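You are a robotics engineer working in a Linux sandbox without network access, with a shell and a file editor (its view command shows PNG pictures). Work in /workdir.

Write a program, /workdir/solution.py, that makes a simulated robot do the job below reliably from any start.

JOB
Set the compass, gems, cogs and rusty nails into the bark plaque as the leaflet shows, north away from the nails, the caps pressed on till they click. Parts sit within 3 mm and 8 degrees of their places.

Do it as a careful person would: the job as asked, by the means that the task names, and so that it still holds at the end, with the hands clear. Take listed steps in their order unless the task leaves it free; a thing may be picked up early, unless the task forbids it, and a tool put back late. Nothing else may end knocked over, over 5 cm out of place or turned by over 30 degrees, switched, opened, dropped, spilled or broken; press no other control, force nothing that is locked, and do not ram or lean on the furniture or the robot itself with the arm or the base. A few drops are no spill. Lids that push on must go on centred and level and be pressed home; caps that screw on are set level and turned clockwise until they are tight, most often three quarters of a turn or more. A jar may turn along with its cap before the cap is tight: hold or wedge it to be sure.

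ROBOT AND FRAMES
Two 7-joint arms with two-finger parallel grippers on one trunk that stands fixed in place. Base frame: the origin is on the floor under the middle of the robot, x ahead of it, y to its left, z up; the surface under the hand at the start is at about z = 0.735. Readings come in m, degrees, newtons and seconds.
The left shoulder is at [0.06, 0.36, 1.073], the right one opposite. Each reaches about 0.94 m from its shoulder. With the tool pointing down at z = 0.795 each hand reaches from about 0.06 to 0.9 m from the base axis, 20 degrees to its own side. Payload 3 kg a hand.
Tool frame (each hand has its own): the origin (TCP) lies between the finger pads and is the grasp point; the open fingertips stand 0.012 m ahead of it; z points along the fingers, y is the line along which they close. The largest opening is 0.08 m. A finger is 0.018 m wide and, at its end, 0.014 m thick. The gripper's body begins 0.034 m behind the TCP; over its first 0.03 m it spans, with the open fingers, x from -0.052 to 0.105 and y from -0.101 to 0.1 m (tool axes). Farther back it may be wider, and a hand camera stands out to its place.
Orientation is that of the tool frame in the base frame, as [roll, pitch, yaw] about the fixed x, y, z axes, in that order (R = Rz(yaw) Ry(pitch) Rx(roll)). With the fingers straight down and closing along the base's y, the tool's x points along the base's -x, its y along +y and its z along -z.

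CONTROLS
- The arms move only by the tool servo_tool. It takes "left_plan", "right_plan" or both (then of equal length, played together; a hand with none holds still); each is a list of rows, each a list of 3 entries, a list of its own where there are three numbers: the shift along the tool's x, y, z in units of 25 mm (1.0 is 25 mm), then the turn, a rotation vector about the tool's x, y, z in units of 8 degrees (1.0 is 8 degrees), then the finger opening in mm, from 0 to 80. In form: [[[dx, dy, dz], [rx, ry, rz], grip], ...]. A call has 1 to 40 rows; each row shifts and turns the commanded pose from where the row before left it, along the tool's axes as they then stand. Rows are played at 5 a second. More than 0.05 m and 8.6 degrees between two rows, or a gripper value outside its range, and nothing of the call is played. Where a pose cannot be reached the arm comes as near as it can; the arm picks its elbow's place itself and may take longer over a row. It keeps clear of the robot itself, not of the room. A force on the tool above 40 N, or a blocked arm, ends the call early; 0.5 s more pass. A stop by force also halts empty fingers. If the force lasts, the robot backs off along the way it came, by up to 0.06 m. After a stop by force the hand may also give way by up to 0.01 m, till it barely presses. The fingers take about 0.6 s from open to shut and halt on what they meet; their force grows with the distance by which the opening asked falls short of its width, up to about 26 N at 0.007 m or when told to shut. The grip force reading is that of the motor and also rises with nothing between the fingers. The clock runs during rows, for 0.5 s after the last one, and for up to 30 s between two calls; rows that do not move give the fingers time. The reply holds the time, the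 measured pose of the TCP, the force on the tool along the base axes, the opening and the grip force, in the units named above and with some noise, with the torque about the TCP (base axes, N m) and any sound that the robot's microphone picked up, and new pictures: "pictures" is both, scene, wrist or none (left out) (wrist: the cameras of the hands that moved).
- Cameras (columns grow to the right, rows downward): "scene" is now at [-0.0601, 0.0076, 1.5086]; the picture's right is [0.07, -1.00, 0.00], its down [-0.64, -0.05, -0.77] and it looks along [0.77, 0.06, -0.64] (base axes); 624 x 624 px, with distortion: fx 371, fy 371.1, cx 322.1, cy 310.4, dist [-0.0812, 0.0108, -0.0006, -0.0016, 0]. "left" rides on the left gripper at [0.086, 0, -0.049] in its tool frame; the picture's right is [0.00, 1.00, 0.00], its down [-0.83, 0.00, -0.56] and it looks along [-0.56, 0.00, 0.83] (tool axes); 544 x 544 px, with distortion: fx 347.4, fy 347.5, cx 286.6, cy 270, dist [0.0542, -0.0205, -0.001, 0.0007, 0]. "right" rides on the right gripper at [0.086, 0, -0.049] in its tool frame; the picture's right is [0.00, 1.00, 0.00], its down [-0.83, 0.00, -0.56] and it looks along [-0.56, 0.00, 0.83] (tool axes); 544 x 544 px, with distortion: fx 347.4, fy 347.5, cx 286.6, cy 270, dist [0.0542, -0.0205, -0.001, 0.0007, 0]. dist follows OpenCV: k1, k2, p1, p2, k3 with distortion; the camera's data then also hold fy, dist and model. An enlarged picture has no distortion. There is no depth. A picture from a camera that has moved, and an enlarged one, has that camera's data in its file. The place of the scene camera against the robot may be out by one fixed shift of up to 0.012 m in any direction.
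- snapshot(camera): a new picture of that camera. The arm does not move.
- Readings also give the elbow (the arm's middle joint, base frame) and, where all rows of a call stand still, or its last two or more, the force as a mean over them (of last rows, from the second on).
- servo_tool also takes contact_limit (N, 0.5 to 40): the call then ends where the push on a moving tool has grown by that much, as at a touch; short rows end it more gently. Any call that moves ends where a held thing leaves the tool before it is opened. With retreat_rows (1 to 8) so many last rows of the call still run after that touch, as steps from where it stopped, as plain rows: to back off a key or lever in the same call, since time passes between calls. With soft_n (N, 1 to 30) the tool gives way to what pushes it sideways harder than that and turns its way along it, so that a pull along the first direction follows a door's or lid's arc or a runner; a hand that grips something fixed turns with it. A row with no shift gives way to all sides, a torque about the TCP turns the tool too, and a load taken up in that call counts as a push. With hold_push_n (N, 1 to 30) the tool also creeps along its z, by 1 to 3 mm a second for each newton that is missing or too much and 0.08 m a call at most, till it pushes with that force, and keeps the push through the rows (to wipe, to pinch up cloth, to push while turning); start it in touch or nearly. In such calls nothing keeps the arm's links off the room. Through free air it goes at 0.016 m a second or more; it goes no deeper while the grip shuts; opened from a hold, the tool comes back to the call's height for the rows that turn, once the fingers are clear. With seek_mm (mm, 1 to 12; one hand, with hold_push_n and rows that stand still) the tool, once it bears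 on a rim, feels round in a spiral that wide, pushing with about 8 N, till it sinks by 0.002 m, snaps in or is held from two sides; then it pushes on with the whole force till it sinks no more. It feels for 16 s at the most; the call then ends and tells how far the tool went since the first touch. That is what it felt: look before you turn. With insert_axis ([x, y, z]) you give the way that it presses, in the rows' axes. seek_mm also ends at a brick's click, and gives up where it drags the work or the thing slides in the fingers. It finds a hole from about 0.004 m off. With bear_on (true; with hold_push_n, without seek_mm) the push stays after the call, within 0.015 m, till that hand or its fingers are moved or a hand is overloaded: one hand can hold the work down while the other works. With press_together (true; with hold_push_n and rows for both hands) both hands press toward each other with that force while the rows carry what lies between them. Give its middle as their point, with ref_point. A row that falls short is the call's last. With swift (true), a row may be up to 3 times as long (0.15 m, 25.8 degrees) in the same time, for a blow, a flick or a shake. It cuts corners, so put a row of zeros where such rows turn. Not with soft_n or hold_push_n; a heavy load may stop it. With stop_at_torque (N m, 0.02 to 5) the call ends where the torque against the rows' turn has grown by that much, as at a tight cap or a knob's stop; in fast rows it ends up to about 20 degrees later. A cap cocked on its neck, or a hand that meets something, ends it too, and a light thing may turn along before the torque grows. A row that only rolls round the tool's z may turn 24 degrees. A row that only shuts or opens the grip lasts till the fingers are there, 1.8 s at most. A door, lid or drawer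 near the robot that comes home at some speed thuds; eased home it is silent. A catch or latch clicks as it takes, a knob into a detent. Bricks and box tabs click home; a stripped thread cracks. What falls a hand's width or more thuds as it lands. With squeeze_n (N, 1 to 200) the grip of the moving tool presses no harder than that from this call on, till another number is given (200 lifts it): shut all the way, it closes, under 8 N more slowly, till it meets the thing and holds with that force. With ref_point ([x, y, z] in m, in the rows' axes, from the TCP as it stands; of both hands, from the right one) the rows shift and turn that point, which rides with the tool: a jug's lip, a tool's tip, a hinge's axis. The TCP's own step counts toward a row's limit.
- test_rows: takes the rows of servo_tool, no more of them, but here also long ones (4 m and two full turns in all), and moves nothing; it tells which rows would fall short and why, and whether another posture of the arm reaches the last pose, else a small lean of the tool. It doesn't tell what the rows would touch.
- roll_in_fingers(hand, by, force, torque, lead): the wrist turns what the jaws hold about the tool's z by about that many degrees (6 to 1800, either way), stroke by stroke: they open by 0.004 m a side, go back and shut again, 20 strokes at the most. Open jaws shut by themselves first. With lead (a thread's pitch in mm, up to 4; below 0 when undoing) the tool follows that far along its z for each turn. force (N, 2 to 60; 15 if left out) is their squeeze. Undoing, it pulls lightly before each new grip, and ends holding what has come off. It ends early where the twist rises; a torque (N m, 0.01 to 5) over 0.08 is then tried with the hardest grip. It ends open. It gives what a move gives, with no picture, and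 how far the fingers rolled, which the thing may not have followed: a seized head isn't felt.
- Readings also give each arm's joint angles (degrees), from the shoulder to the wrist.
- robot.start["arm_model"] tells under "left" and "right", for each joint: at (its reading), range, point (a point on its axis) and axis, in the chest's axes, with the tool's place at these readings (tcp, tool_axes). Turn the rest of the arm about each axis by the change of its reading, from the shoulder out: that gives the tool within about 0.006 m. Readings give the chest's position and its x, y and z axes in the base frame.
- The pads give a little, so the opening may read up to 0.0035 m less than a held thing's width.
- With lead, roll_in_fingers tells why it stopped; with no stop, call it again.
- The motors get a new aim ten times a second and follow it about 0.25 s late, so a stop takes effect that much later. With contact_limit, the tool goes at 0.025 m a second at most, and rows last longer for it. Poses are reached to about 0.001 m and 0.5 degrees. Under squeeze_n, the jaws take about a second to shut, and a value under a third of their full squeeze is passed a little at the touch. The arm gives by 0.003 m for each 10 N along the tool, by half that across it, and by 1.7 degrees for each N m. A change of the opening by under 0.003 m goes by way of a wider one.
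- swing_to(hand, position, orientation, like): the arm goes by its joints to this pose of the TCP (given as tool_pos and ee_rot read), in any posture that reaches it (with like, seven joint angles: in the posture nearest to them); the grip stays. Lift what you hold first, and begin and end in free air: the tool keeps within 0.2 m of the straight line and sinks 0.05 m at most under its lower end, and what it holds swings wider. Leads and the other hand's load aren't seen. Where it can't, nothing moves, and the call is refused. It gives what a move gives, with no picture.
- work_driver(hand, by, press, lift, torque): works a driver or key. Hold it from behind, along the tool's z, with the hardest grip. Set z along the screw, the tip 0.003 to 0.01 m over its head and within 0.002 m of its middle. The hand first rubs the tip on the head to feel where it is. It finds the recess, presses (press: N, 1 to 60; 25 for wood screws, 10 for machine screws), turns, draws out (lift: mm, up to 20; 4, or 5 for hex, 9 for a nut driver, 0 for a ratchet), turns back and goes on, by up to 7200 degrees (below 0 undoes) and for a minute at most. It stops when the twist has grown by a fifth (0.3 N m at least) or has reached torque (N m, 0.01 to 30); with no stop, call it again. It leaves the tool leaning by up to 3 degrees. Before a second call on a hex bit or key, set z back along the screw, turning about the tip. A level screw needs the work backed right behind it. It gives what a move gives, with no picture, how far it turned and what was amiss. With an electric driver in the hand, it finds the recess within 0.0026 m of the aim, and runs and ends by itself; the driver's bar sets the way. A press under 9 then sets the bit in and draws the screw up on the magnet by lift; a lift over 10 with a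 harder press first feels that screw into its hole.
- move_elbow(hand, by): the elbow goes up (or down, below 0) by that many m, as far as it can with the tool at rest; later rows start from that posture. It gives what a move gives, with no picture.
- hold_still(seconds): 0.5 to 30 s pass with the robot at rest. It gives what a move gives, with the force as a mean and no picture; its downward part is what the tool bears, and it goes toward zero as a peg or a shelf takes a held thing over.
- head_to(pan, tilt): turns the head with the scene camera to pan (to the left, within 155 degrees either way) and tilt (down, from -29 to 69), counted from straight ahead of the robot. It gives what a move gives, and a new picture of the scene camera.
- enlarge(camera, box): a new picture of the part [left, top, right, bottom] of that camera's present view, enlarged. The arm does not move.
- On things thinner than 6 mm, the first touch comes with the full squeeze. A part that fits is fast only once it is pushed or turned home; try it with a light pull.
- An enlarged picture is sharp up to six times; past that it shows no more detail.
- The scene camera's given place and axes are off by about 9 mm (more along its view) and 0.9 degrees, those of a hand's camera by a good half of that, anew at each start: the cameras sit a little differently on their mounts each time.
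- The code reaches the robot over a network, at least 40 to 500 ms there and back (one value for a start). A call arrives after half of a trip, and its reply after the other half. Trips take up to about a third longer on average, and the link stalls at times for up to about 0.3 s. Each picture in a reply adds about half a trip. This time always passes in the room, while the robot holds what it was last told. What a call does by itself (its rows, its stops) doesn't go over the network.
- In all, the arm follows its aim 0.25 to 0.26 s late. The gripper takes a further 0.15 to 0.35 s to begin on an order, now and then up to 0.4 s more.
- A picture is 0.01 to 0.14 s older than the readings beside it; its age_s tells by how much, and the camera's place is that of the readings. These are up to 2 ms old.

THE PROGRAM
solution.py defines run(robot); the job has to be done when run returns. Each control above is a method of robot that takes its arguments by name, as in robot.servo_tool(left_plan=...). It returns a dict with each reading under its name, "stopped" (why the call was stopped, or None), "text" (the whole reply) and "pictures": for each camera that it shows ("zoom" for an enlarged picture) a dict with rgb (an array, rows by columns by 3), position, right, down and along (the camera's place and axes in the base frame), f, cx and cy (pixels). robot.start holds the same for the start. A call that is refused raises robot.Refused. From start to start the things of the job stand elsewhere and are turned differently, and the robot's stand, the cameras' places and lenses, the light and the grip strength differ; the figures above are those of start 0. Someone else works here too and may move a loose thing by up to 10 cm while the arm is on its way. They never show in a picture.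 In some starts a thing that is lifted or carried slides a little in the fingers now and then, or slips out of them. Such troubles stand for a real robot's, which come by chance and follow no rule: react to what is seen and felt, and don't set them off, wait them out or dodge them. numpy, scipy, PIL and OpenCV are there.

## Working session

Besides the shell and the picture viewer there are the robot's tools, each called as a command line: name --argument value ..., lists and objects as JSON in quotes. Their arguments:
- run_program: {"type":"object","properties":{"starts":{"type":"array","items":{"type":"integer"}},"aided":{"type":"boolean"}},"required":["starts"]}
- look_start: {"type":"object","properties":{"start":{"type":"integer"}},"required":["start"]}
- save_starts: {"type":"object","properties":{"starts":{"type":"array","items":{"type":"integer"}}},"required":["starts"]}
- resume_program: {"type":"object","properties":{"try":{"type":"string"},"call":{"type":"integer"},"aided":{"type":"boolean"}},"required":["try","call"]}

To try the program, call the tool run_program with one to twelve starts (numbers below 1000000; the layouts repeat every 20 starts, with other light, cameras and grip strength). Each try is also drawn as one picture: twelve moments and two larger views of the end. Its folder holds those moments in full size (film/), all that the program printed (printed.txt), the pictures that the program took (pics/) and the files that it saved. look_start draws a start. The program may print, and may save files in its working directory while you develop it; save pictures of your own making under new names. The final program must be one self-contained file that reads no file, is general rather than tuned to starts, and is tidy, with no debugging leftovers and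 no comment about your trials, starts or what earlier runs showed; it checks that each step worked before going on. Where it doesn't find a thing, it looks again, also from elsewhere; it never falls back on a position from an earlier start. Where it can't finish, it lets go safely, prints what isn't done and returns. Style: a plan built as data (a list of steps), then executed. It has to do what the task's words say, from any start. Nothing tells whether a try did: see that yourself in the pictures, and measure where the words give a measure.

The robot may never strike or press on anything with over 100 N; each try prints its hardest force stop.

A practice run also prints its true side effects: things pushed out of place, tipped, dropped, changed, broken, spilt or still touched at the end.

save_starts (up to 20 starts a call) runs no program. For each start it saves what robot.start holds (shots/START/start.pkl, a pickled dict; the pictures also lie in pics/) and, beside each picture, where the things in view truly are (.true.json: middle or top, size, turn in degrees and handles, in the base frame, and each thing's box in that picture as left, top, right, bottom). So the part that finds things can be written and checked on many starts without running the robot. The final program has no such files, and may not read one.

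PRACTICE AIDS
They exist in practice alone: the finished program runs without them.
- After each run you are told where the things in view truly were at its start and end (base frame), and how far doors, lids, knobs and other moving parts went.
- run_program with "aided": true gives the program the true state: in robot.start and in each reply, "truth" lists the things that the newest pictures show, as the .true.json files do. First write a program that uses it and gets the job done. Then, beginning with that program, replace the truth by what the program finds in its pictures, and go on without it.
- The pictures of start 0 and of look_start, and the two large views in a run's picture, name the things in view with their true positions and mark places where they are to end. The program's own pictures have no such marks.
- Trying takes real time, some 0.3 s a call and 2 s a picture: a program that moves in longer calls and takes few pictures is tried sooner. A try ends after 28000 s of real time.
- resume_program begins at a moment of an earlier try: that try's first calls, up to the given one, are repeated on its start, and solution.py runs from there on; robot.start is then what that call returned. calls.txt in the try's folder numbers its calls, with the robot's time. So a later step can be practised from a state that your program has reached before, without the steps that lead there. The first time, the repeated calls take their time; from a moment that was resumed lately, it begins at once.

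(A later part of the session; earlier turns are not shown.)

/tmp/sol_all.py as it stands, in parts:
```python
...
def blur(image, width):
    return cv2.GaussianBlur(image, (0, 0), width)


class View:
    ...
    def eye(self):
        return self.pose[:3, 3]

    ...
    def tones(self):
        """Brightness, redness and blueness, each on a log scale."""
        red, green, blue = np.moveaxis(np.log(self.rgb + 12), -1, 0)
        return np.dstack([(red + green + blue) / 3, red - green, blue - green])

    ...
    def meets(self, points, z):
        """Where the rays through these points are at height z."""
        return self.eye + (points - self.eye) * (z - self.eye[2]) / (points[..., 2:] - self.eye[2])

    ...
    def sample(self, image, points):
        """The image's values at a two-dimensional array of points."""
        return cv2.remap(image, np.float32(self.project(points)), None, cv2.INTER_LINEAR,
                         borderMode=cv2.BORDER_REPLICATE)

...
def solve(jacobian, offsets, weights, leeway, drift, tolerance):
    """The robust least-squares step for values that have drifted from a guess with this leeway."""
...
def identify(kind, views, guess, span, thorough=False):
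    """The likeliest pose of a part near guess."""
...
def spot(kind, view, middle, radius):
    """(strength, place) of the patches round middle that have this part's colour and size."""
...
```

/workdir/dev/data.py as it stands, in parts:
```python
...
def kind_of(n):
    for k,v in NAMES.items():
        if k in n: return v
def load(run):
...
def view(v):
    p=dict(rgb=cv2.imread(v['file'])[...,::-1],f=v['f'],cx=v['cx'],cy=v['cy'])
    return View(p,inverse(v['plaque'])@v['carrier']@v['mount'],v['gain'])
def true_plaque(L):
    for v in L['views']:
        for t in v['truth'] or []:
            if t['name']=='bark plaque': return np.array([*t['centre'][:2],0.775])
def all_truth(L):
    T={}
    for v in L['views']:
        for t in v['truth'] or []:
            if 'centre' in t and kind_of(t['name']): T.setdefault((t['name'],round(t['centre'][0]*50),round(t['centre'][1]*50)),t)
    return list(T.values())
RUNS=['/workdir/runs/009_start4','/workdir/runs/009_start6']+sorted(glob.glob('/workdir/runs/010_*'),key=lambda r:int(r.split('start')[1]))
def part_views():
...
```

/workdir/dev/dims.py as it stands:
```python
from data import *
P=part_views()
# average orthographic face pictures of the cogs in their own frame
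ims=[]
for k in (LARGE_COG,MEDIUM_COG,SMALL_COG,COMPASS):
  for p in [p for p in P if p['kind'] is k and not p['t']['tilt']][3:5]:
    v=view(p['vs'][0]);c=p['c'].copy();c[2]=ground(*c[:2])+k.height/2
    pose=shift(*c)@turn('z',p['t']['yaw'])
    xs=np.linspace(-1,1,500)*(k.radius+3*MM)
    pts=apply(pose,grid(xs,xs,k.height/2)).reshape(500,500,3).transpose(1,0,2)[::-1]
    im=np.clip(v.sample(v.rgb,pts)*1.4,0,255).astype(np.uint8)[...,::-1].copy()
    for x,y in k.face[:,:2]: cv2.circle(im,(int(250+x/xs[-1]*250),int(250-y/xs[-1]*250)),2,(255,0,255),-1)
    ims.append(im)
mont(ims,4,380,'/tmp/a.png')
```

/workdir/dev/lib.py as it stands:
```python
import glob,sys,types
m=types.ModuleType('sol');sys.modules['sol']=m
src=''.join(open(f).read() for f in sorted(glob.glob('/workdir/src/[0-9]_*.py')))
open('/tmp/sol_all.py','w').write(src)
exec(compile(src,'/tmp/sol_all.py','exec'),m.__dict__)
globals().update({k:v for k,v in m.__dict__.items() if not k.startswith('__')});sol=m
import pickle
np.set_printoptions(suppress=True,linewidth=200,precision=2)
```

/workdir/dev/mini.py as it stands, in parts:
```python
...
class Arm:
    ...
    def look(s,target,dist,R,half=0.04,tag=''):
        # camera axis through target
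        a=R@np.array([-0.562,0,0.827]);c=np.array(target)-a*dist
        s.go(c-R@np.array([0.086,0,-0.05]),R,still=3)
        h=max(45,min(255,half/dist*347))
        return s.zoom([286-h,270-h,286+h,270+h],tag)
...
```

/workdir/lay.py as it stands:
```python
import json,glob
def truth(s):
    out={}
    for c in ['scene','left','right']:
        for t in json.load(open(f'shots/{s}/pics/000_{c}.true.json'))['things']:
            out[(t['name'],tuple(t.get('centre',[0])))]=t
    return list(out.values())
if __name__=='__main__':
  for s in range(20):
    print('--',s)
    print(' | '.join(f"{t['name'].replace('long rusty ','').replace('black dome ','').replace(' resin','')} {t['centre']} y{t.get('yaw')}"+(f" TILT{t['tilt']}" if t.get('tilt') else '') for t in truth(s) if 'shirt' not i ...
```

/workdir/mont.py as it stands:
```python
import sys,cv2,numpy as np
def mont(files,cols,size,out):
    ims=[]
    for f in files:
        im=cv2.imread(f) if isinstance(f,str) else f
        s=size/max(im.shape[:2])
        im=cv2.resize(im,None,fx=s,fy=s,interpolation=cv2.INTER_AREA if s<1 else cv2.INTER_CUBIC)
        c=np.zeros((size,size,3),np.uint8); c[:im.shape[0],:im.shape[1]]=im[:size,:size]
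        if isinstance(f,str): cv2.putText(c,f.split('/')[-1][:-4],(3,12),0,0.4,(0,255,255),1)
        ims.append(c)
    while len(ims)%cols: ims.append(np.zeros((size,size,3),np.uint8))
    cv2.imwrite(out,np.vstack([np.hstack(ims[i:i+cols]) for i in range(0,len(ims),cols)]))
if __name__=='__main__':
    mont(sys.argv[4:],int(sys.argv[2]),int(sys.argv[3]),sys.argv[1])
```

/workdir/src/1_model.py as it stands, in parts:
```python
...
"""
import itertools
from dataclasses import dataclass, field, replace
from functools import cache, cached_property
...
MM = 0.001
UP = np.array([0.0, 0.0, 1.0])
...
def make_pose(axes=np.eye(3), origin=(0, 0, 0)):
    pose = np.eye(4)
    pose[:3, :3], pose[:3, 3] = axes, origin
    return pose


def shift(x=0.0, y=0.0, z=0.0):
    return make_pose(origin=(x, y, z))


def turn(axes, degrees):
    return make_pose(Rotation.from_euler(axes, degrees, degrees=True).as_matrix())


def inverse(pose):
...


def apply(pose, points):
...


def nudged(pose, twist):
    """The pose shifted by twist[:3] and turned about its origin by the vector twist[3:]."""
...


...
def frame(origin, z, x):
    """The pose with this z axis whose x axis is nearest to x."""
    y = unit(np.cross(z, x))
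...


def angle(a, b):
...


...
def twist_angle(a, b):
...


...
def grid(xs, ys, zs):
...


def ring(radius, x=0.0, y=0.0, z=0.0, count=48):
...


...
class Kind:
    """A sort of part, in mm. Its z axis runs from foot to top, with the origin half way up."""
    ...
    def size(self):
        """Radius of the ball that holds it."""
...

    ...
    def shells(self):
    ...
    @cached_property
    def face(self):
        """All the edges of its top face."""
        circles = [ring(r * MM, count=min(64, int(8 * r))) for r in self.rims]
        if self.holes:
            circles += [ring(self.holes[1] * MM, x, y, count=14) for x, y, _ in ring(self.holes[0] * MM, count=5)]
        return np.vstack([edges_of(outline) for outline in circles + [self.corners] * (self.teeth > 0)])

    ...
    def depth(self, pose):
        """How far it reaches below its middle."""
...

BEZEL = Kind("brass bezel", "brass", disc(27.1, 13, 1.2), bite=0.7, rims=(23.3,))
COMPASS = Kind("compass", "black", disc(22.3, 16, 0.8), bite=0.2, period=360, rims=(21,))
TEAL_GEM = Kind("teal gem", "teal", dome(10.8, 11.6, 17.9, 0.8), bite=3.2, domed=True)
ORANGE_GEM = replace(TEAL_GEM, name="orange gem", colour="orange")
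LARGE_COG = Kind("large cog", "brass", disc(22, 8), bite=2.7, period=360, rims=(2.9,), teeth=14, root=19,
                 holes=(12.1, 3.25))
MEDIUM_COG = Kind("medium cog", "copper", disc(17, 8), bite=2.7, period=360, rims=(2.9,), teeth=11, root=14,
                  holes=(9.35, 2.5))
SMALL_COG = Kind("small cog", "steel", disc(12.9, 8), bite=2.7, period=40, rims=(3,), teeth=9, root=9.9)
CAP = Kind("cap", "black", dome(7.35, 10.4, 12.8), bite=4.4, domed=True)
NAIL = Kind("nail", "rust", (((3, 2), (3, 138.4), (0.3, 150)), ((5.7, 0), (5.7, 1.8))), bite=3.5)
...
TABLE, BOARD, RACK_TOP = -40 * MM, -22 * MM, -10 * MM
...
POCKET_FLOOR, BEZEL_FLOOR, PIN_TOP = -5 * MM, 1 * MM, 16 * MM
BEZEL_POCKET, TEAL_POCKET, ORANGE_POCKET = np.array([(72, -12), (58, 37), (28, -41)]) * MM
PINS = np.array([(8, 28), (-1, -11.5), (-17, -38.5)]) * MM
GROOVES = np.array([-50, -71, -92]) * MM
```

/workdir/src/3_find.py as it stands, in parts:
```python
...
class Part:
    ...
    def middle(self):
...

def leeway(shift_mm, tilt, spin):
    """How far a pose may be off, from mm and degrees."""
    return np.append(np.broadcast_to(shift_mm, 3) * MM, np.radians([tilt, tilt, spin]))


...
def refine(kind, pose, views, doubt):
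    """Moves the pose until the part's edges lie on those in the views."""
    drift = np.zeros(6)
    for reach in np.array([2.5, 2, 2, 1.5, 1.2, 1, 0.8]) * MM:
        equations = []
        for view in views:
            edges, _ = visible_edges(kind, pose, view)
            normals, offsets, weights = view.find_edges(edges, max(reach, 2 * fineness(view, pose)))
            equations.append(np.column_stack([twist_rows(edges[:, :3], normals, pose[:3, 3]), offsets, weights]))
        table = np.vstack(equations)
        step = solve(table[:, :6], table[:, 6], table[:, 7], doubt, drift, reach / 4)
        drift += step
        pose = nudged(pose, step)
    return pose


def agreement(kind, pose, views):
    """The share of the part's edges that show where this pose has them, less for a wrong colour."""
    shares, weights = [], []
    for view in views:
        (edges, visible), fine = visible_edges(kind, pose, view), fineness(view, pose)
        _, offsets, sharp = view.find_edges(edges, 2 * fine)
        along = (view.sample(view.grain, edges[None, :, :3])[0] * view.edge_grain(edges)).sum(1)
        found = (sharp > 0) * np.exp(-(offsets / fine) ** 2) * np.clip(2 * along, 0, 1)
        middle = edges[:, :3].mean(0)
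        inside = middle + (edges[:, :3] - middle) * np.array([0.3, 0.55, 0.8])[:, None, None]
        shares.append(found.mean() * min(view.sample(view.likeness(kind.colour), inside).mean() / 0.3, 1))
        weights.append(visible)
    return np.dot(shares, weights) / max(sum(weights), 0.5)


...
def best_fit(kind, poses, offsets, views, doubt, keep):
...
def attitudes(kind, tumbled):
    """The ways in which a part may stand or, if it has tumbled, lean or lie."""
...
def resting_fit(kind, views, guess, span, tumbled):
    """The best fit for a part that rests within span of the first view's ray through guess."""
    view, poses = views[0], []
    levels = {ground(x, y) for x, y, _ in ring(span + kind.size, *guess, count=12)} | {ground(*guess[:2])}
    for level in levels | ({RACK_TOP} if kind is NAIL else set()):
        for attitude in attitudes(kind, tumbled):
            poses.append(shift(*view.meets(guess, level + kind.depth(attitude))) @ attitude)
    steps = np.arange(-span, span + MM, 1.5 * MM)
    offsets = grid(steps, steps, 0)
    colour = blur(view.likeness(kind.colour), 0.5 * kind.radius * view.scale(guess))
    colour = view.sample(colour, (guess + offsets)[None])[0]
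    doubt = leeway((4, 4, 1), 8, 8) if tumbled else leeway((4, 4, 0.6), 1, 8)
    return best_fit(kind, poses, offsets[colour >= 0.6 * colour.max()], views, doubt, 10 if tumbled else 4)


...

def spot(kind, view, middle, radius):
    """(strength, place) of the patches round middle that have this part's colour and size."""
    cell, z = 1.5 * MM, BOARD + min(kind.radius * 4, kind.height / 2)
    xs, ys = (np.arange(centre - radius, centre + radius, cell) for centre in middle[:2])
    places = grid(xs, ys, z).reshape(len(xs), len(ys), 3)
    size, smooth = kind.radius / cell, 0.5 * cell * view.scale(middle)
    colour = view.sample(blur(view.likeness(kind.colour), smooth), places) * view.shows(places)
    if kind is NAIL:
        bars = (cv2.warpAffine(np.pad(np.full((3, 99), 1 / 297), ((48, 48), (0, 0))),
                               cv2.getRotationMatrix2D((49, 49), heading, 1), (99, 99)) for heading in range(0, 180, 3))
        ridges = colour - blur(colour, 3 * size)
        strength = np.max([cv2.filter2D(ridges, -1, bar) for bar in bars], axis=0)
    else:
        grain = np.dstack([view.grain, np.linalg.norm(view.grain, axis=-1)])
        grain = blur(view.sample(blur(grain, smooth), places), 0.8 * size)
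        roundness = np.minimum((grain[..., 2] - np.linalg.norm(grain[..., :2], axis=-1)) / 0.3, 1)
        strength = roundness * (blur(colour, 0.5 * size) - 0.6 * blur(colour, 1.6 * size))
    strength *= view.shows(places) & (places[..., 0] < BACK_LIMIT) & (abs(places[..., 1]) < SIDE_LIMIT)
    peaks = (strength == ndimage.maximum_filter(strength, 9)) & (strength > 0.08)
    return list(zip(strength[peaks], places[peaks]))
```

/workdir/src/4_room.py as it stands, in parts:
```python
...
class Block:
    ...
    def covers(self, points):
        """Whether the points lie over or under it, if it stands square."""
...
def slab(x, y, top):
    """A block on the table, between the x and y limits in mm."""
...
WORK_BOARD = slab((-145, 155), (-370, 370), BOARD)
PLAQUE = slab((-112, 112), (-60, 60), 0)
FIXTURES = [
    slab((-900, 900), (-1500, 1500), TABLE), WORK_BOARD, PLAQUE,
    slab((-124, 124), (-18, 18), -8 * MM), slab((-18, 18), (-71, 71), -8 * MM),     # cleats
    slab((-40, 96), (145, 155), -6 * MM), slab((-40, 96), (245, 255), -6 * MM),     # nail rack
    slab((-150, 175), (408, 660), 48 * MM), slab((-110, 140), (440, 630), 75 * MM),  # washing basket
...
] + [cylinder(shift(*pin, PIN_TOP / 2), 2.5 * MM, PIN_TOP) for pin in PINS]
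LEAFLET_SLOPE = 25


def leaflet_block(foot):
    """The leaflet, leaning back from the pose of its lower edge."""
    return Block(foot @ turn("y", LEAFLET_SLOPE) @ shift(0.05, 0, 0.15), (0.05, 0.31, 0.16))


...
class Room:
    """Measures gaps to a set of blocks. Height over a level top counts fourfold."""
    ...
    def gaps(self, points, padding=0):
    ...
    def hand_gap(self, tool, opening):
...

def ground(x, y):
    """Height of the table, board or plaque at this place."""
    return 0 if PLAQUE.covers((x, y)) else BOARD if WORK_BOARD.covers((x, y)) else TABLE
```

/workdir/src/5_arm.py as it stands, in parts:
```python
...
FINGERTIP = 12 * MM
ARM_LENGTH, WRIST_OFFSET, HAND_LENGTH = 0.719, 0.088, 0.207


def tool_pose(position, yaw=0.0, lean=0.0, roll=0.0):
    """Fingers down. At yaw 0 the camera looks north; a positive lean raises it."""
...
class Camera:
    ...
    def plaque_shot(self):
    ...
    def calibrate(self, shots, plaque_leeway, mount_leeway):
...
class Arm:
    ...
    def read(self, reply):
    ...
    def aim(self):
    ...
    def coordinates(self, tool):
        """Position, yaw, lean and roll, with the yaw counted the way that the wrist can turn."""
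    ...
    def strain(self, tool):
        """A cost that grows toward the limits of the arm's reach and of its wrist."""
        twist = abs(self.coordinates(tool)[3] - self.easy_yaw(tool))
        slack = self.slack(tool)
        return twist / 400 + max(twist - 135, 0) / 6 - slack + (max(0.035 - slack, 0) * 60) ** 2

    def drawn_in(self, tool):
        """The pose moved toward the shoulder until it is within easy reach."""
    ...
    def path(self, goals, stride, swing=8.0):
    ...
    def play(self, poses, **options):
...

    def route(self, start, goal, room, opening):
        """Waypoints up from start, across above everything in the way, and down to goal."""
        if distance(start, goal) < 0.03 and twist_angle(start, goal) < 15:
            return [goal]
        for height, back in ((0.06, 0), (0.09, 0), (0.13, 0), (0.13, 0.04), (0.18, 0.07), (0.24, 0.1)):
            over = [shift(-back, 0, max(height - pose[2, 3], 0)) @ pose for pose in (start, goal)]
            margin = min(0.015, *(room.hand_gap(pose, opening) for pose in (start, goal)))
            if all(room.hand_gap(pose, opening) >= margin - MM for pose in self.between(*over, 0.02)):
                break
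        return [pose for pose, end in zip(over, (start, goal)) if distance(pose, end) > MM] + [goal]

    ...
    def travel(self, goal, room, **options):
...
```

```bash
cd /workdir && sed -i 's/disc(27.1, 13, 1.2), bite=0.7, rims=(23.3,)/disc(27.1, 12.7, 1.6), bite=0.7, rims=(23.2,)/; s/disc(22.3, 16, 0.8), bite=0.2, period=360, rims=(21,)/disc(22.25, 15.6), bite=0.2, period=360, rims=(20.9,)/' src/1_model.py && cd dev && cat > tsurvey.py <<'E'
from data import *
import time
KINDS=[BEZEL,COMPASS,TEAL_GEM,ORANGE_GEM,LARGE_COG,MEDIUM_COG,SMALL_COG,CAP,NAIL]
for r in RUNS:
    L=load(r);tp=true_plaque(L)
    vs=[(view(v),v['middle']) for v in L['views'] if v['tag']=='survey']
    T=all_truth(L);o=[];t0=time.time()
    for k in KINDS:
        C=sorted([(s,p,v) for v,m in vs for s,p in spot(k,v,m,.25)],key=lambda c:-c[0])
        tr=[(np.array(t['centre'])-tp,t) for t in T if kind_of(t['name']) is k];seen=[];txt=''
        for s,p,v in C:
            if any(np.linalg.norm(p-q)<.012 for q in seen): continue
            seen.append(p)
            if len(seen)>len(tr)+2: break
            hit=[(c,t) for c,t in tr if np.linalg.norm(v.meets(c,p[2])-p)<.012]
            a=identify(k,[v],p,.012 if k is NAIL else .0075) if len(sys.argv)>1 else None
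            txt+=(' +' if hit else ' -')+'%d'%(s*100)+('/%d'%(a.score*100) if a else '')
            if a and hit and (np.linalg.norm(a.middle-hit[0][0])>.005 or abs(a.tilt-hit[0][1]['tilt'])>15): txt+='!(%.0fmm t%.0f)'%(np.linalg.norm(a.middle-hit[0][0])/MM,a.tilt)
        o.append(k.name[:3]+txt+(' MISS' if txt.count('+')<len(tr) else ''))
    print(r.split('start')[1],'|'.join(o),'%.0fs'%(time.time()-t0))
E
python3 tsurvey.py i
```

```text
4 bra +72/89 -54/40|com -50/72 -26/56 -12/18 MISS|tea +74/91 -8/31|ora +56/91 -26/20 -21/37|lar -78/28 +64/85|med +64/78 -23/45 -14/46|sma +62/75 -49/58 -49/54|cap +73/69!(2mm t134) +65/82 -65/56 -64/62 -60/66 MISS|nai +58/84 +58/86 +58/84 -33/47 -30/52 17s
6 bra +73/87 -57/31|com -13/55 -8/20 -8/48 MISS|tea +76/82|ora +64/86!(26mm t0) -21/38 -15/17|lar -77/29 +65/81|med +59/75 -27/46 -15/41|sma -63/33 -63/58 +59/70|cap +63/81 +54/81 -32/44 +28/51!(4mm t44) -24/44|nai +57/80!(19mm t0) +57/87!(18mm t0) +56/80 -43/50 -29/50 15s
0 bra +76/90 -55/40|com +47/74 -11/16 -9/45|tea +75/80 -8/27|ora +69/83 -22/14 -21/36|lar -78/19 +63/78|med +61/74 -29/49 -16/41|sma +61/76 -59/36 -59/59|cap -64/64 -63/70 +63/91!(4mm t51) -63/73 -62/60 MISS|nai +59/84!(18mm t0) +58/84 +58/80!(19mm t1) -44/51 -31/46 19s
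1 bra +73/79 -36/59|com -50/74 -16/36 -13/20 MISS|tea +75/84 -11/40|ora +70/90!(30mm t0) -24/43 -13/18|lar -78/28 +44/67|med +63/83 -27/49 -16/38|sma -60/59 -52/23 -49/39 MISS|cap -65/61 -64/53 -63/59 -61/56 +60/83 MISS|nai +58/85 +58/85!(17mm t0) +56/76!(18mm t0) -42/59 -31/40 21s
2 bra +77/90 -57/40|com +49/64 -9/17 -9/39|tea +74/82|ora +69/89 -29/27 -23/41|lar -78/22 +66/75|med +60/76 -28/49 -17/45|sma +61/80 -60/38 -57/58|cap -68/60 -66/63 -62/58 +62/78 -61/59 MISS|nai +60/82 +59/82!(18mm t0) +58/80 -30/49 -29/50 20s
7 bra +71/84!(29mm t1) -56/42 -43/52|com +46/79 -11/40 -9/23|tea +68/78!(5mm t68)|ora +64/88 -23/39 -15/14|lar -76/29 +65/75 -63/32|med +67/71 -28/38 -20/46|sma -66/41 -66/32 +64/69|cap -65/64 -65/67 -62/57 -59/71 +56/72 +50/72 MISS|nai +59/83!(18mm t0) +59/82 +58/80!(19mm t0) -29/47 -29/44 18s
9 bra +71/82 -58/36|com +48/73 -12/27 -11/25|tea +74/83 -12/41 -12/20|ora +66/87 -24/25 -21/35|lar -76/33 +67/76 -67/28|med +63/75 -26/35 -13/46|sma -61/58 +54/66 -53/40|cap -63/63 -62/56 -61/63 -61/59 +55/76 MISS|nai +59/82!(18mm t0) +58/80 +57/84!(19mm t0) -28/44 -28/60 17s
12 bra +72/85 -54/38|com +50/72 -17/43 -14/14|tea +75/94!(28mm t0)|ora +69/83 -21/24 -18/31|lar -76/30 +64/79 -8/19|med +62/77 -22/49 -13/47|sma -65/58 -59/38 +57/74|cap +77/70!(2mm t0) -65/63 -64/58 +63/91!(1mm t125) -61/63 MISS|nai +59/83 +58/84 +57/82 -32/45 -30/50 14s
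13 bra +74/87 -58/45|com -47/72 -14/23 -13/27 MISS|tea +75/76 -11/41|ora +64/81 -20/34 -20/14|lar -78/29 +66/76|med +62/75 -24/49 -13/39|sma +65/73 -52/58 -50/59|cap -65/57 -64/55 +63/81!(29mm t0) -63/55 +61/75 MISS|nai +58/84!(18mm t0) +57/80!(19mm t0) +56/81!(20mm t1) -39/54 -35/44 15s
15 bra +76/88 -55/32|com +49/71 -12/27 -11/27|tea +77/74!(0mm t89)|ora +49/88 -23/47 -22/22|lar -78/26 +63/79|med +59/83 -27/46 -15/28|sma +63/79 -53/41 -50/41|cap +66/81 -65/61 -64/54 -62/51 -61/60 MISS|nai +55/84 +55/86!(19mm t0) +55/86 -50/65 -45/47 14s
16 bra +73/86 -57/39|com +48/72 -17/45 -12/8|tea +72/86|ora +70/86 -25/29 -23/39|lar -77/27 +64/77|med +61/77 -27/45 -16/46|sma +56/75 -53/38 -52/31|cap +66/82!(2mm t72) -64/66 +64/78 -63/60 -61/59 MISS|nai +59/82 +58/83 +58/84 -30/48 -29/48 17s
17 bra +73/77 -55/37|com -50/73 -11/17 -10/47 MISS|tea +75/95!(30mm t0) -13/37|ora +61/75!(2mm t17) -23/20 -19/30|lar -78/26 +63/78|med +59/78 -27/44 -16/44|sma +64/78 -62/42 -50/50|cap -66/64 -64/62 -61/58 +60/80 -59/69 MISS|nai +58/84 +58/84!(19mm t0) +57/80!(20mm t0) -37/56 -30/49 18s
18 bra +70/89 -58/39 -41/64|com -45/75 -13/37 -12/41 MISS|tea +75/87|ora +63/90 -24/34 -14/20|lar -76/24 +67/77 -60/24|med +65/73 -25/43 -14/44|sma -52/34 +52/69 -49/45|cap -66/59 -64/60 -62/62 +62/81 +60/82 MISS|nai +58/84 +58/80!(21mm t0) +57/85!(20mm t0) -34/59 -31/65 22s
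```

```bash
cd /workdir/dev && python3 - <<'E'
from data import *
P=part_views()
ims=[v['file'] for p in P if (p['run'],p['t']['tilt']) in (('15',128),('4',118)) for v in p['vs']]
L=load('/workdir/runs/010_start15');ims+=[v['file'] for v in L['views'] if v['tag']=='back'][::2]
mont(ims,3,500,'/tmp/a.png')
import os;os.chdir('..')
from lay import truth
for r in RUNS:
    L=load(r);tp=true_plaque(L)
    ts=[t for v in L['views'] for t in v['truth'] or [] if 'leaflet' in t['name']]
    if ts: print(r[-7:],(np.array(ts[0]['centre'])-tp)*1000,ts[0]['size'],ts[0]['yaw'],ts[0]['tilt'])
E
```

```text
_start4 [286. -23.  93.] [0.42, 0.193, 0.265] -91.0 0
_start6 [280.   0.  93.] [0.42, 0.193, 0.265] -90.0 0
_start0 [273.  25.  93.] [0.42, 0.193, 0.265] -91.0 0
_start1 [285. -49.  93.] [0.42, 0.193, 0.265] -88.0 0
_start2 [284.  20.  93.] [0.42, 0.193, 0.265] -93.0 0
_start7 [280.   0.  93.] [0.42, 0.193, 0.265] -90.0 0
_start9 [279.  76.  93.] [0.42, 0.193, 0.265] -91.0 0
start12 [280.  -5.  93.] [0.42, 0.193, 0.265] -93.0 0
start13 [285. -26.  93.] [0.42, 0.193, 0.265] -92.0 0
start15 [285. -13.  93.] [0.42, 0.193, 0.265] -89.0 0
start16 [285.  17.  93.] [0.42, 0.193, 0.265] -90.0 0
start17 [279.  29.  93.] [0.42, 0.193, 0.265] -88.0 0
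start18 [282. -24.  93.] [0.42, 0.193, 0.265] -89.0 0
```

View /tmp/a.png

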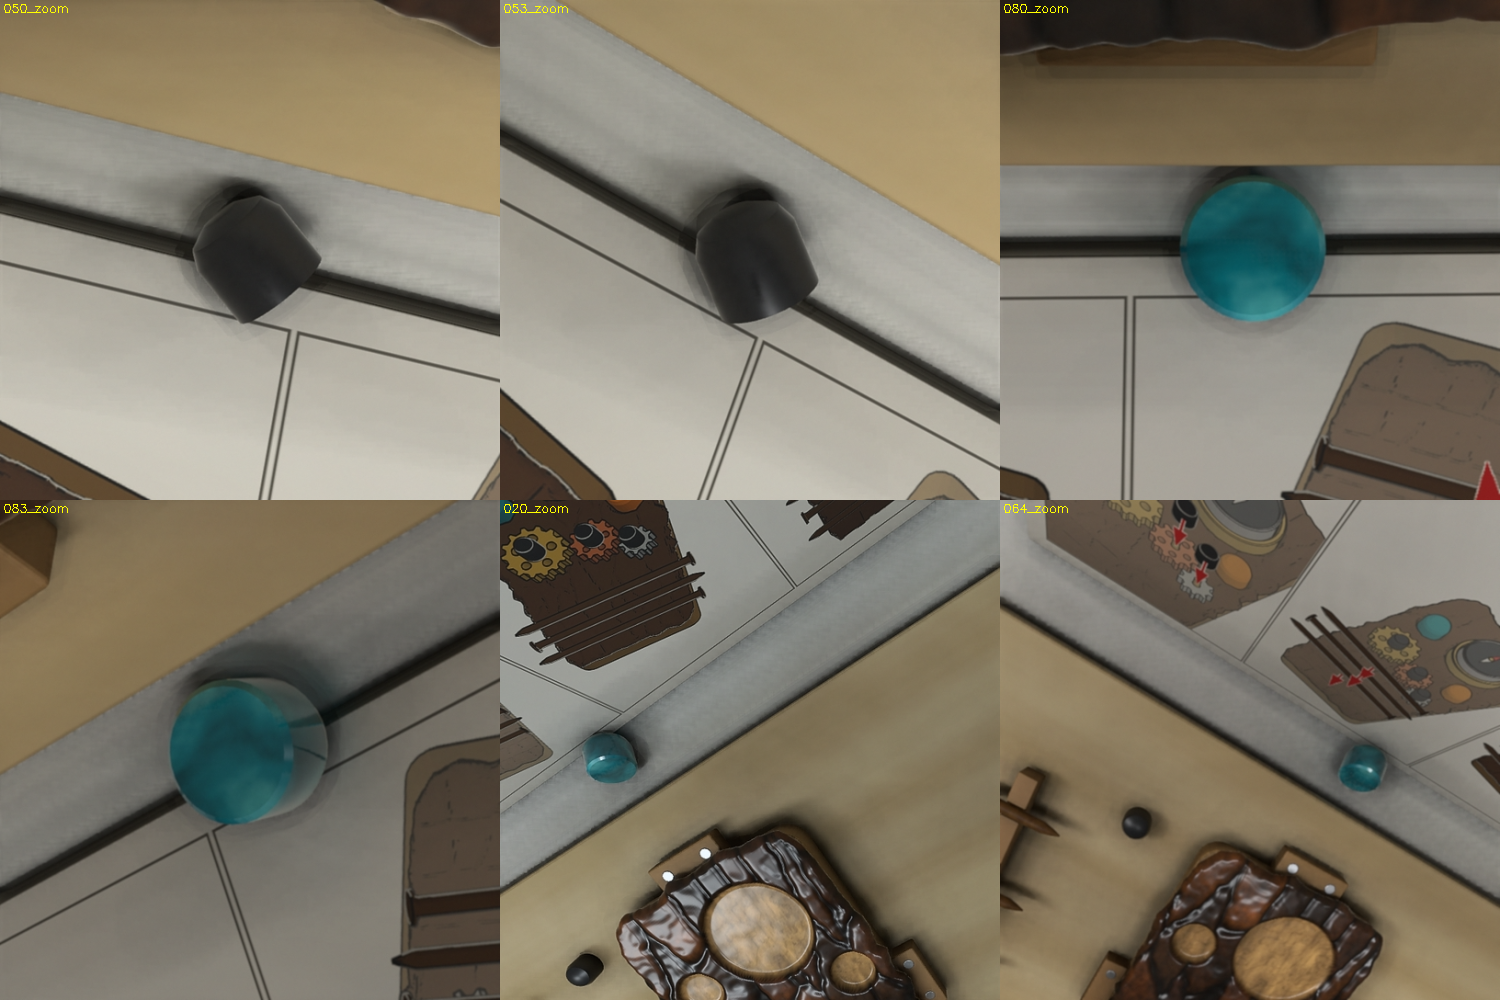

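```bash
cd /workdir/dev && python3 - <<'E'
from data import *
S=set()
for r in ('004_start1','007_start5','008_start5'):
    for x in pickle.load(open(f'/workdir/runs/{r}/log.pkl','rb')):
        d=x[-1]
        if isinstance(d,dict) and (d.get('stopped') or d.get('heard')):
            S.add((str(d.get('stopped'))[:230],d.get('heard')))
for s in list(S)[:9]: print(s)
def foot(view):
    xs,ys=np.arange(0.165,0.21,0.5*MM),np.linspace(-0.12,0.12,60)
    best=[]
    for h in np.arange(-5,5.1,0.5):
        line=np.median(view.sample(view.tones[...,0],apply(turn('z',h),grid(xs,ys,TABLE+1*MM)).reshape(len(xs),-1,3)),axis=1)
        best.append((line.min(),xs[line.argmin()],h))
    return min(best)
for r in RUNS:
    L=load(r);tp=true_plaque(L)
    t=[t for v in L['views'] for t in v['truth'] or [] if 'leaflet' in t['name']][0]
    c=np.array(t['centre'])-tp;h=np.radians(t['yaw']+90)
    v=view([v for v in L['views'] if v['tag']=='survey'][1]);f=foot(v)
    print(r[-7:],'%.2f %.1f %.1f'%(f[0],f[1]*1000,f[2]),'true %.1f'%((c[0]*np.cos(h)+c[1]*np.sin(h))*1000-96.5),t['yaw']+90)
E
```

```text
_start4 3.77 193.5 -1.0 true 189.9 -1.0
_start6 3.74 186.5 0.0 true 183.5 0.0
_start0 3.91 180.5 -1.0 true 176.0 -1.0
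_start1 3.69 190.5 2.0 true 186.6 2.0
_start2 3.79 190.5 -2.5 true 186.1 -3.0
_start7 3.79 186.5 0.0 true 183.5 0.0
_start9 3.82 185.0 -1.0 true 181.1 -1.0
start12 3.88 187.5 -3.5 true 183.4 -3.0
start13 3.89 193.5 -2.0 true 189.2 -2.0
start15 3.69 192.0 0.5 true 188.2 1.0
start16 3.75 192.0 0.0 true 188.5 0.0
start17 3.70 188.0 2.0 true 183.3 2.0
start18 3.73 189.0 1.5 true 185.0 1.0
```

```bash
cd /workdir && grep -ih "stop\|snap\|seek\|felt\|sank" runs/00[3-8]*/printed.txt runs/00[3-8]*/trace.txt 2>/dev/null | sed 's/\[[^]]*\]//g' | cut -c1-330 | awk '{k=$0; gsub(/[0-9.-]+/,"",k); if(!(k in s)){s[k]=1; print}}' | head -12
```

```text
dict_keys()
dict_keys() 1.59 times; it has an f, cx and cy of its own , 'size': , 'yaw': -25.0, 'tilt': 0, 'foot_top_z': }, {'name': 'large compass', 'centre': , 'size': , 'yaw': 175.0, 'tilt': 0, 'foot_top_z': }, {'name': 'teal resin gem', 'centre': , 'size': , 'yaw': -99.0, 'tilt': 0, 'foot_top_z': }, {'name': 'orange resin gem', 'centre'
{'stopped': None, 'text': 'right hand would fall short: row 3 (row 3: joint 2, 7 at its end (1 is at the shoulder); short by 0.293 m and 0.0 degrees; another posture of the arm reaches the last pose)', 'right hand would fall short': 'row 3 (row 3: joint 2, 7 at its end (1 is at the shoulder); short by 0.293 m and 0.0 degrees; an
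{'stopped': None, 'text': 'every row is in reach', 'every row is in reach': '', 'truth': , 'size': , 'yaw': -25.0, 'tilt': 0, 'foot_top_z': }, {'name': 'large compass', 'centre': , 'size': , 'yaw': 19.0, 'tilt': 0, 'foot_top_z': }, {'name': 'teal resin gem', 'centre': , 'size': , 'yaw': 95.0, 'tilt': 0, 'foot_top_z': }, {'name':

right t 26.8 p  err   F  w 0.0532 37.7 stopped in row 13 (right hand): the force on the tool changed by as much as was asked; the commanded pose now lies on the row's line, as far along as the tool got 
', 'stopped in row 6 (right hand): it sank and bears again, or is held from two sides; the commanded pose is now the measured one']
right t 107.2 p  err   F  w 0.0437 38.0 stopped in row 6 (right hand): it sank and bears again, or is held from two sides; the commanded pose is now the measured one 
left t 207.6 p  err   F  w 0.0137 37.9 stopped in row 12 (left hand): the force on the tool changed by as much as was asked; the commanded pose now lies on the row's line, as far along as the tool got 
left t 211.7 p  err   F  w 0.0137 38.0 None 
```

```bash
cd /workdir && cat >> src/1_model.py <<'E'


@dataclass(eq=False)
class Step:
    """A part goes to its seat."""
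    name: str
    kind: Kind
    seat: np.ndarray
    entry: float            # how far above the seat the part first meets a pin or a rim
    after: tuple = ()       # the kinds of part that it rests on
    clicks: bool = False


def standing(kind, place, floor):
    """Upright and turned as on the leaflet, which makes the compass point north."""
    return shift(*place, floor + kind.height / 2) @ turn("z", -90)


def lying(groove, tip_side):
    return shift(groove, tip_side * 3 * MM, 0) @ turn("x", -90 * tip_side)


PLAN = [
    Step("teal gem into its pocket", TEAL_GEM, standing(TEAL_GEM, TEAL_POCKET, POCKET_FLOOR), 5 * MM),
    Step("orange gem into its pocket", ORANGE_GEM, standing(ORANGE_GEM, ORANGE_POCKET, POCKET_FLOOR), 5 * MM),
    Step("bezel into its pocket", BEZEL, standing(BEZEL, BEZEL_POCKET, POCKET_FLOOR), 5 * MM),
    Step("compass into the bezel", COMPASS, standing(COMPASS, BEZEL_POCKET, BEZEL_FLOOR), 7 * MM, (BEZEL,)),
    *(Step(f"{cog.name} onto its pin", cog, standing(cog, pin, 0), PIN_TOP) for cog, pin in zip(COGS, PINS)),
    *(Step(f"cap onto the pin of the {cog.name}", CAP, standing(CAP, pin, cog.height), PIN_TOP - cog.height,
           (cog,), clicks=True) for cog, pin in zip(COGS, PINS)),
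    Step("nail into the middle groove", NAIL, lying(GROOVES[1], -1), 3 * MM),
    Step("nail into the north groove", NAIL, lying(GROOVES[0], 1), 3 * MM),
    Step("nail into the south groove", NAIL, lying(GROOVES[2], 1), 3 * MM),
]
E
python3 - <<'E'
s=open('/workdir/src/1_model.py').read()
s=s.replace('''CAP = Kind(''','''COGS = LARGE_COG, MEDIUM_COG, SMALL_COG
CAP = Kind(''').replace("import itertools\n","import heapq\nimport itertools\n").replace("dataclass, field, replace","dataclass, replace")
open('/workdir/src/1_model.py','w').write(s)

s=open('/workdir/src/3_find.py').read()
s=s.replace('''def leeway(shift_mm, tilt, spin):
    """How far a pose may be off, from mm and degrees."""
    return np.append(np.broadcast_to(shift_mm, 3) * MM, np.radians([tilt, tilt, spin]))
''','''def doubt_of(shifts, turns, axes=np.eye(3)):
    """The twists, as columns, by which a pose may be off: so many mm along and degrees about the axes."""
    return np.kron(np.eye(2), axes) * np.append(np.multiply(shifts, MM), np.radians(turns))


LEVEL_DOUBT, TUMBLED_DOUBT = doubt_of((4, 4, 0.4), (0.7, 0.7, 8)), doubt_of((4, 4, 1), (8, 8, 8))
''')
s=s.replace("step = solve(table[:, :6], table[:, 6], table[:, 7], doubt, drift, reach / 4)","step = solve(table[:, :6] @ doubt, table[:, 6], table[:, 7], np.ones(6), drift, reach / 4)").replace("pose = nudged(pose, step)","pose = nudged(pose, doubt @ step)")
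s=s.replace("    return np.dot(shares, weights) / max(sum(weights), 0.5)","    return np.dot(shares, weights) / (sum(weights) + 1e-9) * max(weights) ** 0.4")
a=s.index("    view, poses = views[0], []");b=s.index("    steps = np.arange(-span")
s=s[:a]+'''    view, poses = views[0], []
    for level in (TABLE, BOARD, RACK_TOP, 0):
        around = view.meets(guess, level + 7 * MM) + grid(*[(-1, 0, 1)] * 2, 0) * (span + tumbled * kind.size)
        if any(support(kind, x, y) == level for x, y, _ in [*around, guess]):
            poses += [shift(*view.meets(guess, level + kind.depth(attitude))) @ attitude
                      for attitude in attitudes(kind, tumbled)]
'''+s[b:]
s=s.replace('''    doubt = leeway((4, 4, 1), 8, 8) if tumbled else leeway((4, 4, 0.6), 1, 8)
    return best_fit(kind, poses, offsets[colour >= 0.6 * colour.max()], views, doubt, 10 if tumbled else 4)''','''    doubt, keep = (TUMBLED_DOUBT, 10) if tumbled else (LEVEL_DOUBT, 4)
    return best_fit(kind, poses, offsets[colour >= 0.6 * colour.max()], views, doubt, keep)''')
s=s.replace('''    peaks = (strength == ndimage''','''    on_plaque = PLAQUE.covers(view.meets(places, 0))
    if before is None:
        strength *= 1 - 0.7 * on_plaque
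    else:
        change = np.minimum(np.linalg.norm(blur(view.tones - before.tones, 1), axis=-1) / 0.25, 1) ** 2
        strength *= 1 - 0.7 * on_plaque * (1 - blur(view.sample(change, places), 0.4 * size))
    peaks = (strength == ndimage''')
s=s.replace('''def spot(kind, view, middle, radius):
    """(strength, place) of the patches round middle that have this part's colour and size."""''','''def spot(kind, view, middle, radius, before=None):
    """(strength, place) of the patches round middle that have this part's colour and size.

    Patches on the mottled bark count little, unless they are new since the same view before.
    """''')
s+='''

def survey(looks, wanted, known):
    """The likeliest poses of the wanted kinds of part, leaving out what the known parts explain.

    Each look holds the arguments that spot takes after the kind.
    """
    found = []
    for kind in sorted(dict.fromkeys(wanted), key=lambda kind: (not kind.colour == "rust", -kind.radius)):
        patches = sorted(((*patch, look[0]) for look in looks for patch in spot(kind, *look)), key=lambda p: -p[0])
        fits, count = [], wanted.count(kind)
        others = [part for part in known + found if part.kind is not NAIL or kind is NAIL]
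        for strength, place, view in patches:
            if len(fits) >= count + 8 or sum(fit.score > 0.7 for fit in fits) >= count:
                break
            explained = [part for part in others + fits if part.score > 0.55 or part.kind is kind]
            if not overlaps(explained, view, place):
                fit = identify(kind, [view], place, 0.03 if kind is NAIL else 0.003 + kind.radius / 3)
                fit.score *= min(strength / 0.4, 1) ** 0.3 * (not overlaps(explained, view, fit.middle))
                fits.append(fit)
        found += [fit for fit in sorted(fits, key=lambda fit: -fit.score)[:count] if fit.score > 0.42]
    return found


def overlaps(parts, view, place):
    """Whether the ray through this place passes through one of the parts."""
    ray = view.meets(place, np.arange(TABLE, 0.03, 2 * MM)[:, None])
    return bool(parts) and Room([part.block for part in parts]).gaps(ray).min() < 2 * MM
'''
open('/workdir/src/3_find.py','w').write(s)

s=open('/workdir/src/4_room.py').read()
s=s.replace('''PLAQUE = slab((-112, 112), (-60, 60), 0)
''','''PLAQUE = slab((-112, 112), (-60, 60), 0)
RACK = slab((-40, 96), (145, 255), RACK_TOP)
''').replace("slab((-40, 96), (145, 155), -6 * MM), slab((-40, 96), (245, 255), -6 * MM),     # nail rack","slab((-40, 96), (145, 155), RACK_TOP), slab((-40, 96), (245, 255), RACK_TOP),   # rails of the nail rack")
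s=s.replace("LEAFLET_SLOPE = 25","LEAFLET_SLOPE = 26")
a=s.index("def ground(")
s=s[:a]+'''def support(kind, x, y):
    """Height of what bears such a part at this place."""
    for block, top in [(RACK, RACK_TOP)] * (kind is NAIL) + [(PLAQUE, 0), (WORK_BOARD, BOARD)]:
        if block.covers((x, y)):
            return top
    return TABLE
'''
s=s.replace('''def leaflet_block(foot):
    """The leaflet, leaning back from the pose of its lower edge."""
''','''def find_leaflet(view):
    """The leaflet, which leans back from the dark line at its foot."""
    line = grid(4.5 * MM, np.linspace(-0.12, 0.12, 60), MM)
    feet = [turn("z", heading) @ shift(x, 0, TABLE) for heading in np.arange(-6, 6, 0.5)
            for x in np.arange(0.16, 0.21, 0.5 * MM)]
    light = view.sample(view.tones[..., 0], np.array([apply(foot, line) for foot in feet]))
    foot = feet[np.median(light, axis=1).argmin()]
''')
open('/workdir/src/4_room.py','w').write(s)

s=open('/workdir/src/5_arm.py').read()
s=s.replace('''    def route(self''','''    def grip(self, opening):
        self.opening = opening
        self.play([self.aim] * 2)

    def creep(self, goal, limit=4.0, stride=2 * MM):
        """Moves slowly toward goal and tells whether a push of limit newtons stopped it."""
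        stopped = self.play(self.path([goal], stride, 4)[:39] + [goal], contact_limit=limit)
        self.commanded = self.camera.carrier
        return bool(stopped)

    def seek(self):
        """Feels round, pressing lightly, until what it holds sinks in."""
        self.play([self.aim] * 6, hold_push_n=5, seek_mm=3.5, insert_axis=(-self.aim[2, :3]).tolist())
        self.commanded = self.camera.carrier

    def route(self''')
s=s.replace("((0.06, 0), (0.09, 0)","((0.05, 0), (0.08, 0)")
s=s.replace("return twist / 400 + max(twist - 135, 0) / 6 - slack + (max(0.035 - slack, 0) * 60) ** 2","return twist / 400 + max(twist - 135, 0) / 6 + (max(0.03 - slack, 0) * 55) ** 2 + 100 * (slack < 0 or twist > 162)")
s=s.replace('''    def face(self''','''    def calibrate(self, plaque, room):
        """Looks at the plaque from four sides to learn where it is and how the camera sits on the hand."""
        self.camera.plaque, shots = plaque, []
        for x, y, z, yaw, lean in CALIBRATION_POSES:
            self.travel(self.drawn_in(tool_pose((x, y * self.inward, z), yaw * self.inward, lean)), room, rest=3)
            shots.append(self.camera.plaque_shot())
        self.camera.calibrate(shots, np.array([0.02, 0.02, 0.001, 1e-5, 1e-5, 0.05]), np.repeat([0.006, 0.012], 3))

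    def face(self''')
s=s.replace('''0.719, 0.088, 0.207
''','''0.719, 0.088, 0.207
CALIBRATION_POSES = ((-0.07, -0.09, 0.15, 0, 0), (-0.02, 0.06, 0.13, -20, 10),     # x, y, z, yaw, lean
                     (0, -0.08, 0.12, 90, -10), (-0.02, 0, 0.14, 170, 10))
''')
open('/workdir/src/5_arm.py','w').write(s)
E
cat > src/6_grips.py <<'E'


# -------------------------------------------------------------------------------- choosing grips

RELEASE = 6 * MM            # by how much the fingers open to let go
TOO_COSTLY = 20
FREE_SPOTS = sorted([(x, y) for x in (-0.11, -0.07, -0.03, 0.01, 0.05) for y in np.arange(-0.32, 0.33, 0.04)]
                    + [(-0.22, y) for y in np.arange(-0.2, 0.21, 0.05)], key=lambda spot: abs(spot[1]))


@dataclass(eq=False)
class Grip:
    arm: Arm
    tool: np.ndarray        # where the tool takes the part
    hold: np.ndarray        # the part's pose in the tool's frame
    style: tuple            # equal for grips that differ only by a turn about the part's axis
    opening: float = 0


def cheapest_first(options, expand):
    """Yields (cost, result) in rising order, given (cost, option) in rising order.

    expand(option) gives pairs of added cost and result; it is only called when that may matter.
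    """
    waiting, serial = [], itertools.count()
    for cost, option in itertools.chain(options, [(TOO_COSTLY, None)]):
        while waiting and waiting[0][0] <= min(cost, TOO_COSTLY):
            yield heapq.heappop(waiting)[::2]
        if cost >= TOO_COSTLY:
            return
        for added, result in expand(option):
            heapq.heappush(waiting, (cost + added, next(serial), result))


def crowding(gap):
    return TOO_COSTLY if gap < 0.7 * MM else 3 * max(1 - gap / (6 * MM), 0) ** 2


def width_across(kind, hold):
    """How far the fingers must open to clear the part on both sides."""
    return 2 * abs(apply(hold, kind.shells[0])[:, 1]).max()


@cache
def grip_shapes(kind):
    """(cost, style, tool pose in the part's frame) of the grips that close across the part's axis."""
    shapes = []
    line = grid(0, 0, np.arange(0.25 * MM, min(kind.bodies[0][2][1] * MM, kind.height), 0.5 * MM) - kind.height / 2)
    for lean, back, aside in itertools.product(np.arange(-150, 151, 7.5), (0, 1.2, 2.5, 4, 6), (0, -3, 3, -6, 6)):
        tool = tool_pose((0, 0, 0), 0, lean) @ shift(aside * MM, 0, (kind.bite - back) * MM - FINGERTIP)
        x, _, z = apply(inverse(tool), line).T
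        touching = ((abs(x) < 8 * MM) & (z < FINGERTIP - (MM if abs(lean) > 40 else 0))).sum() / 2
        if touching >= 4:
            shapes.append((back / 3 + abs(aside) / 4 + max(6.5 - touching, 0) / 2, (lean, back, aside), tool))
    return shapes


def grips(part, arms, rough=False):
    """Yields (cost, grip), cheapest first. arms maps each arm to what it costs to call on it.

    A rough grip takes a tumbled gem or cap from above in whatever way it lies.
    """
    kind = part.kind
    if part.tilt < 8 and kind is not NAIL or rough:
        base = frame(part.middle, UP, part.pose[:3, 2 if rough else 0])
    else:
        base = frame(part.middle, part.pose[:3, 2], UP)
    options = []
    for spin in range(0, 360, 18):
        spun = base @ turn("z", spin)
        if abs(spun[2, 1]) < 0.35:
            options += [(cost + abs(spun[2, 1]) * 8 + abs(abs(style[0]) - 90 * (kind is NAIL)) / 25, (spun, style, tool))
                        for cost, style, tool in grip_shapes(kind) if spun[2, :3] @ tool[:3, 2] < -0.64]

    def with_arms(option):
        spun, style, tool = option
        tool = spun @ tool
        for arm, cost in arms.items():
            swing = abs(arm.coordinates(tool)[3] - yaws[arm])
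            yield cost + arm.strain(tool) + swing / 500, Grip(arm, tool, inverse(tool) @ part.pose, style)

    yaws = {arm: arm.coordinates(arm.aim)[3] for arm in arms}
    return cheapest_first(sorted(options, key=lambda option: option[0]), with_arms)


def fitting(kind, grip, room):
    """Yields the added cost and the grip with the best opening at which the hand gets to the part."""
    way = [grip.tool, grip.tool @ shift(0, 0, -0.012), grip.tool @ shift(0, 0, -0.03), shift(0, 0, 0.012) @ grip.tool]
    options = []
    for spare, cost in ((8 * MM, 0), (4 * MM, 1)):
        opening, gap = width_across(kind, grip.hold) + spare, 1
        for tool in way:
            if gap > 0:
                gap = min(gap, room.hand_gap(tool, opening))
        options.append((cost + crowding(gap), replace(grip, opening=opening)))
        if options[-1][0] < 1:
            break
    yield min(options, key=lambda option: option[0])


def release_cost(arm, kind, hold, goal, room):
    tool = goal @ inverse(hold)
    cost = arm.strain(tool)
    return cost if cost > TOO_COSTLY else cost + crowding(room.hand_gap(tool, width_across(kind, hold) + RELEASE - MM))


def seatings(step, arm, hold, room):
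    """(cost, pose) of the ways in which this hold can let the part go at or just over its seat."""
    kind = step.kind
    if kind is NAIL:
        rolled = step.seat @ turn("z", [0])
        goals = [(drop / 6, shift(0, 0, drop * MM) @ frame(step.seat[:3, 3], step.seat[:3, 2], UP)
                  @ inverse(frame((0, 0, 0), UP, -hold[2, :3]))) for drop in (4, 5, 6.5, 8, 10)]
    else:
        goals = [(0, step.seat @ turn("z", spin)) for spin in np.arange(0, 360, kind.period or 18)]
    lean = angle(-UP, (goals[0][1] @ inverse(hold))[:3, 2])
    if lean > 34:
        return []
    return [(cost + (max(lean - 15, 0) / 10) ** 2 + release_cost(arm, kind, hold, goal, room), goal)
            for cost, goal in goals]


def free_spots(part, room):
    """(cost, place) of the best few places with room all round to put the part down."""
    reach = grid(0, np.linspace(-1, 1, 11), 0) * part.kind.size if part.kind is NAIL else ring(part.kind.radius, count=12)
    spots = []
    for x, y in FREE_SPOTS:
        level = support(CAP, x, y)
        if room.gaps(reach + (x, y, level + 7.5 * MM)).min() > 0.024 and all(
                support(CAP, x + dx, y + dy) == level for dx, dy, _ in reach * 1.2):
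            far = np.hypot(x + 0.15, y) * 6 + np.linalg.norm((x, y) - part.middle[:2]) * 2
            spots.append((far + (level == TABLE) * 0.6, np.array([x, y, level])))
    return sorted(spots, key=lambda spot: spot[0])[:3]


def set_downs(kind, arm, hold, spots, room, lying=False):
    """Yields (cost, pose), cheapest first, of the ways to put the part down so that it ends level.

    With lying, of the ways to put it down on its side.
    """
    options = []
    for lean in np.arange(-30, 46, 7.5):
        tilt = Part(kind, tool_pose((0, 0, 0), 0, lean) @ hold).tilt
        off = abs(tilt - 90) * 1.2 if lying else tilt
        if off <= (8 if kind is NAIL else 35):
            for yaw in range(0, 360, 30):
                pose = tool_pose((0, 0, 0), yaw, lean) @ hold
                if kind is not NAIL or abs(pose[0, 2]) < 0.1:
                    turned = twist_angle(pose, turn("z", -90)) / 60 if kind.period == 360 else 0
                    options += [(cost + (off / 20) ** 2 + (lean / 35) ** 2 + turned,
                                 make_pose(pose[:3, :3], place + UP * kind.depth(pose))) for cost, place in spots]
    return cheapest_first(sorted(options, key=lambda option: option[0]),
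                          lambda goal: [(release_cost(arm, kind, hold, goal, room), goal)])
E
sed -i '/rolled = step.seat/d' src/6_grips.py; sed -i 's/ground(\*c\[:2\])/support(k,*c[:2])/' dev/dims.py
```

```text
(no output)
```

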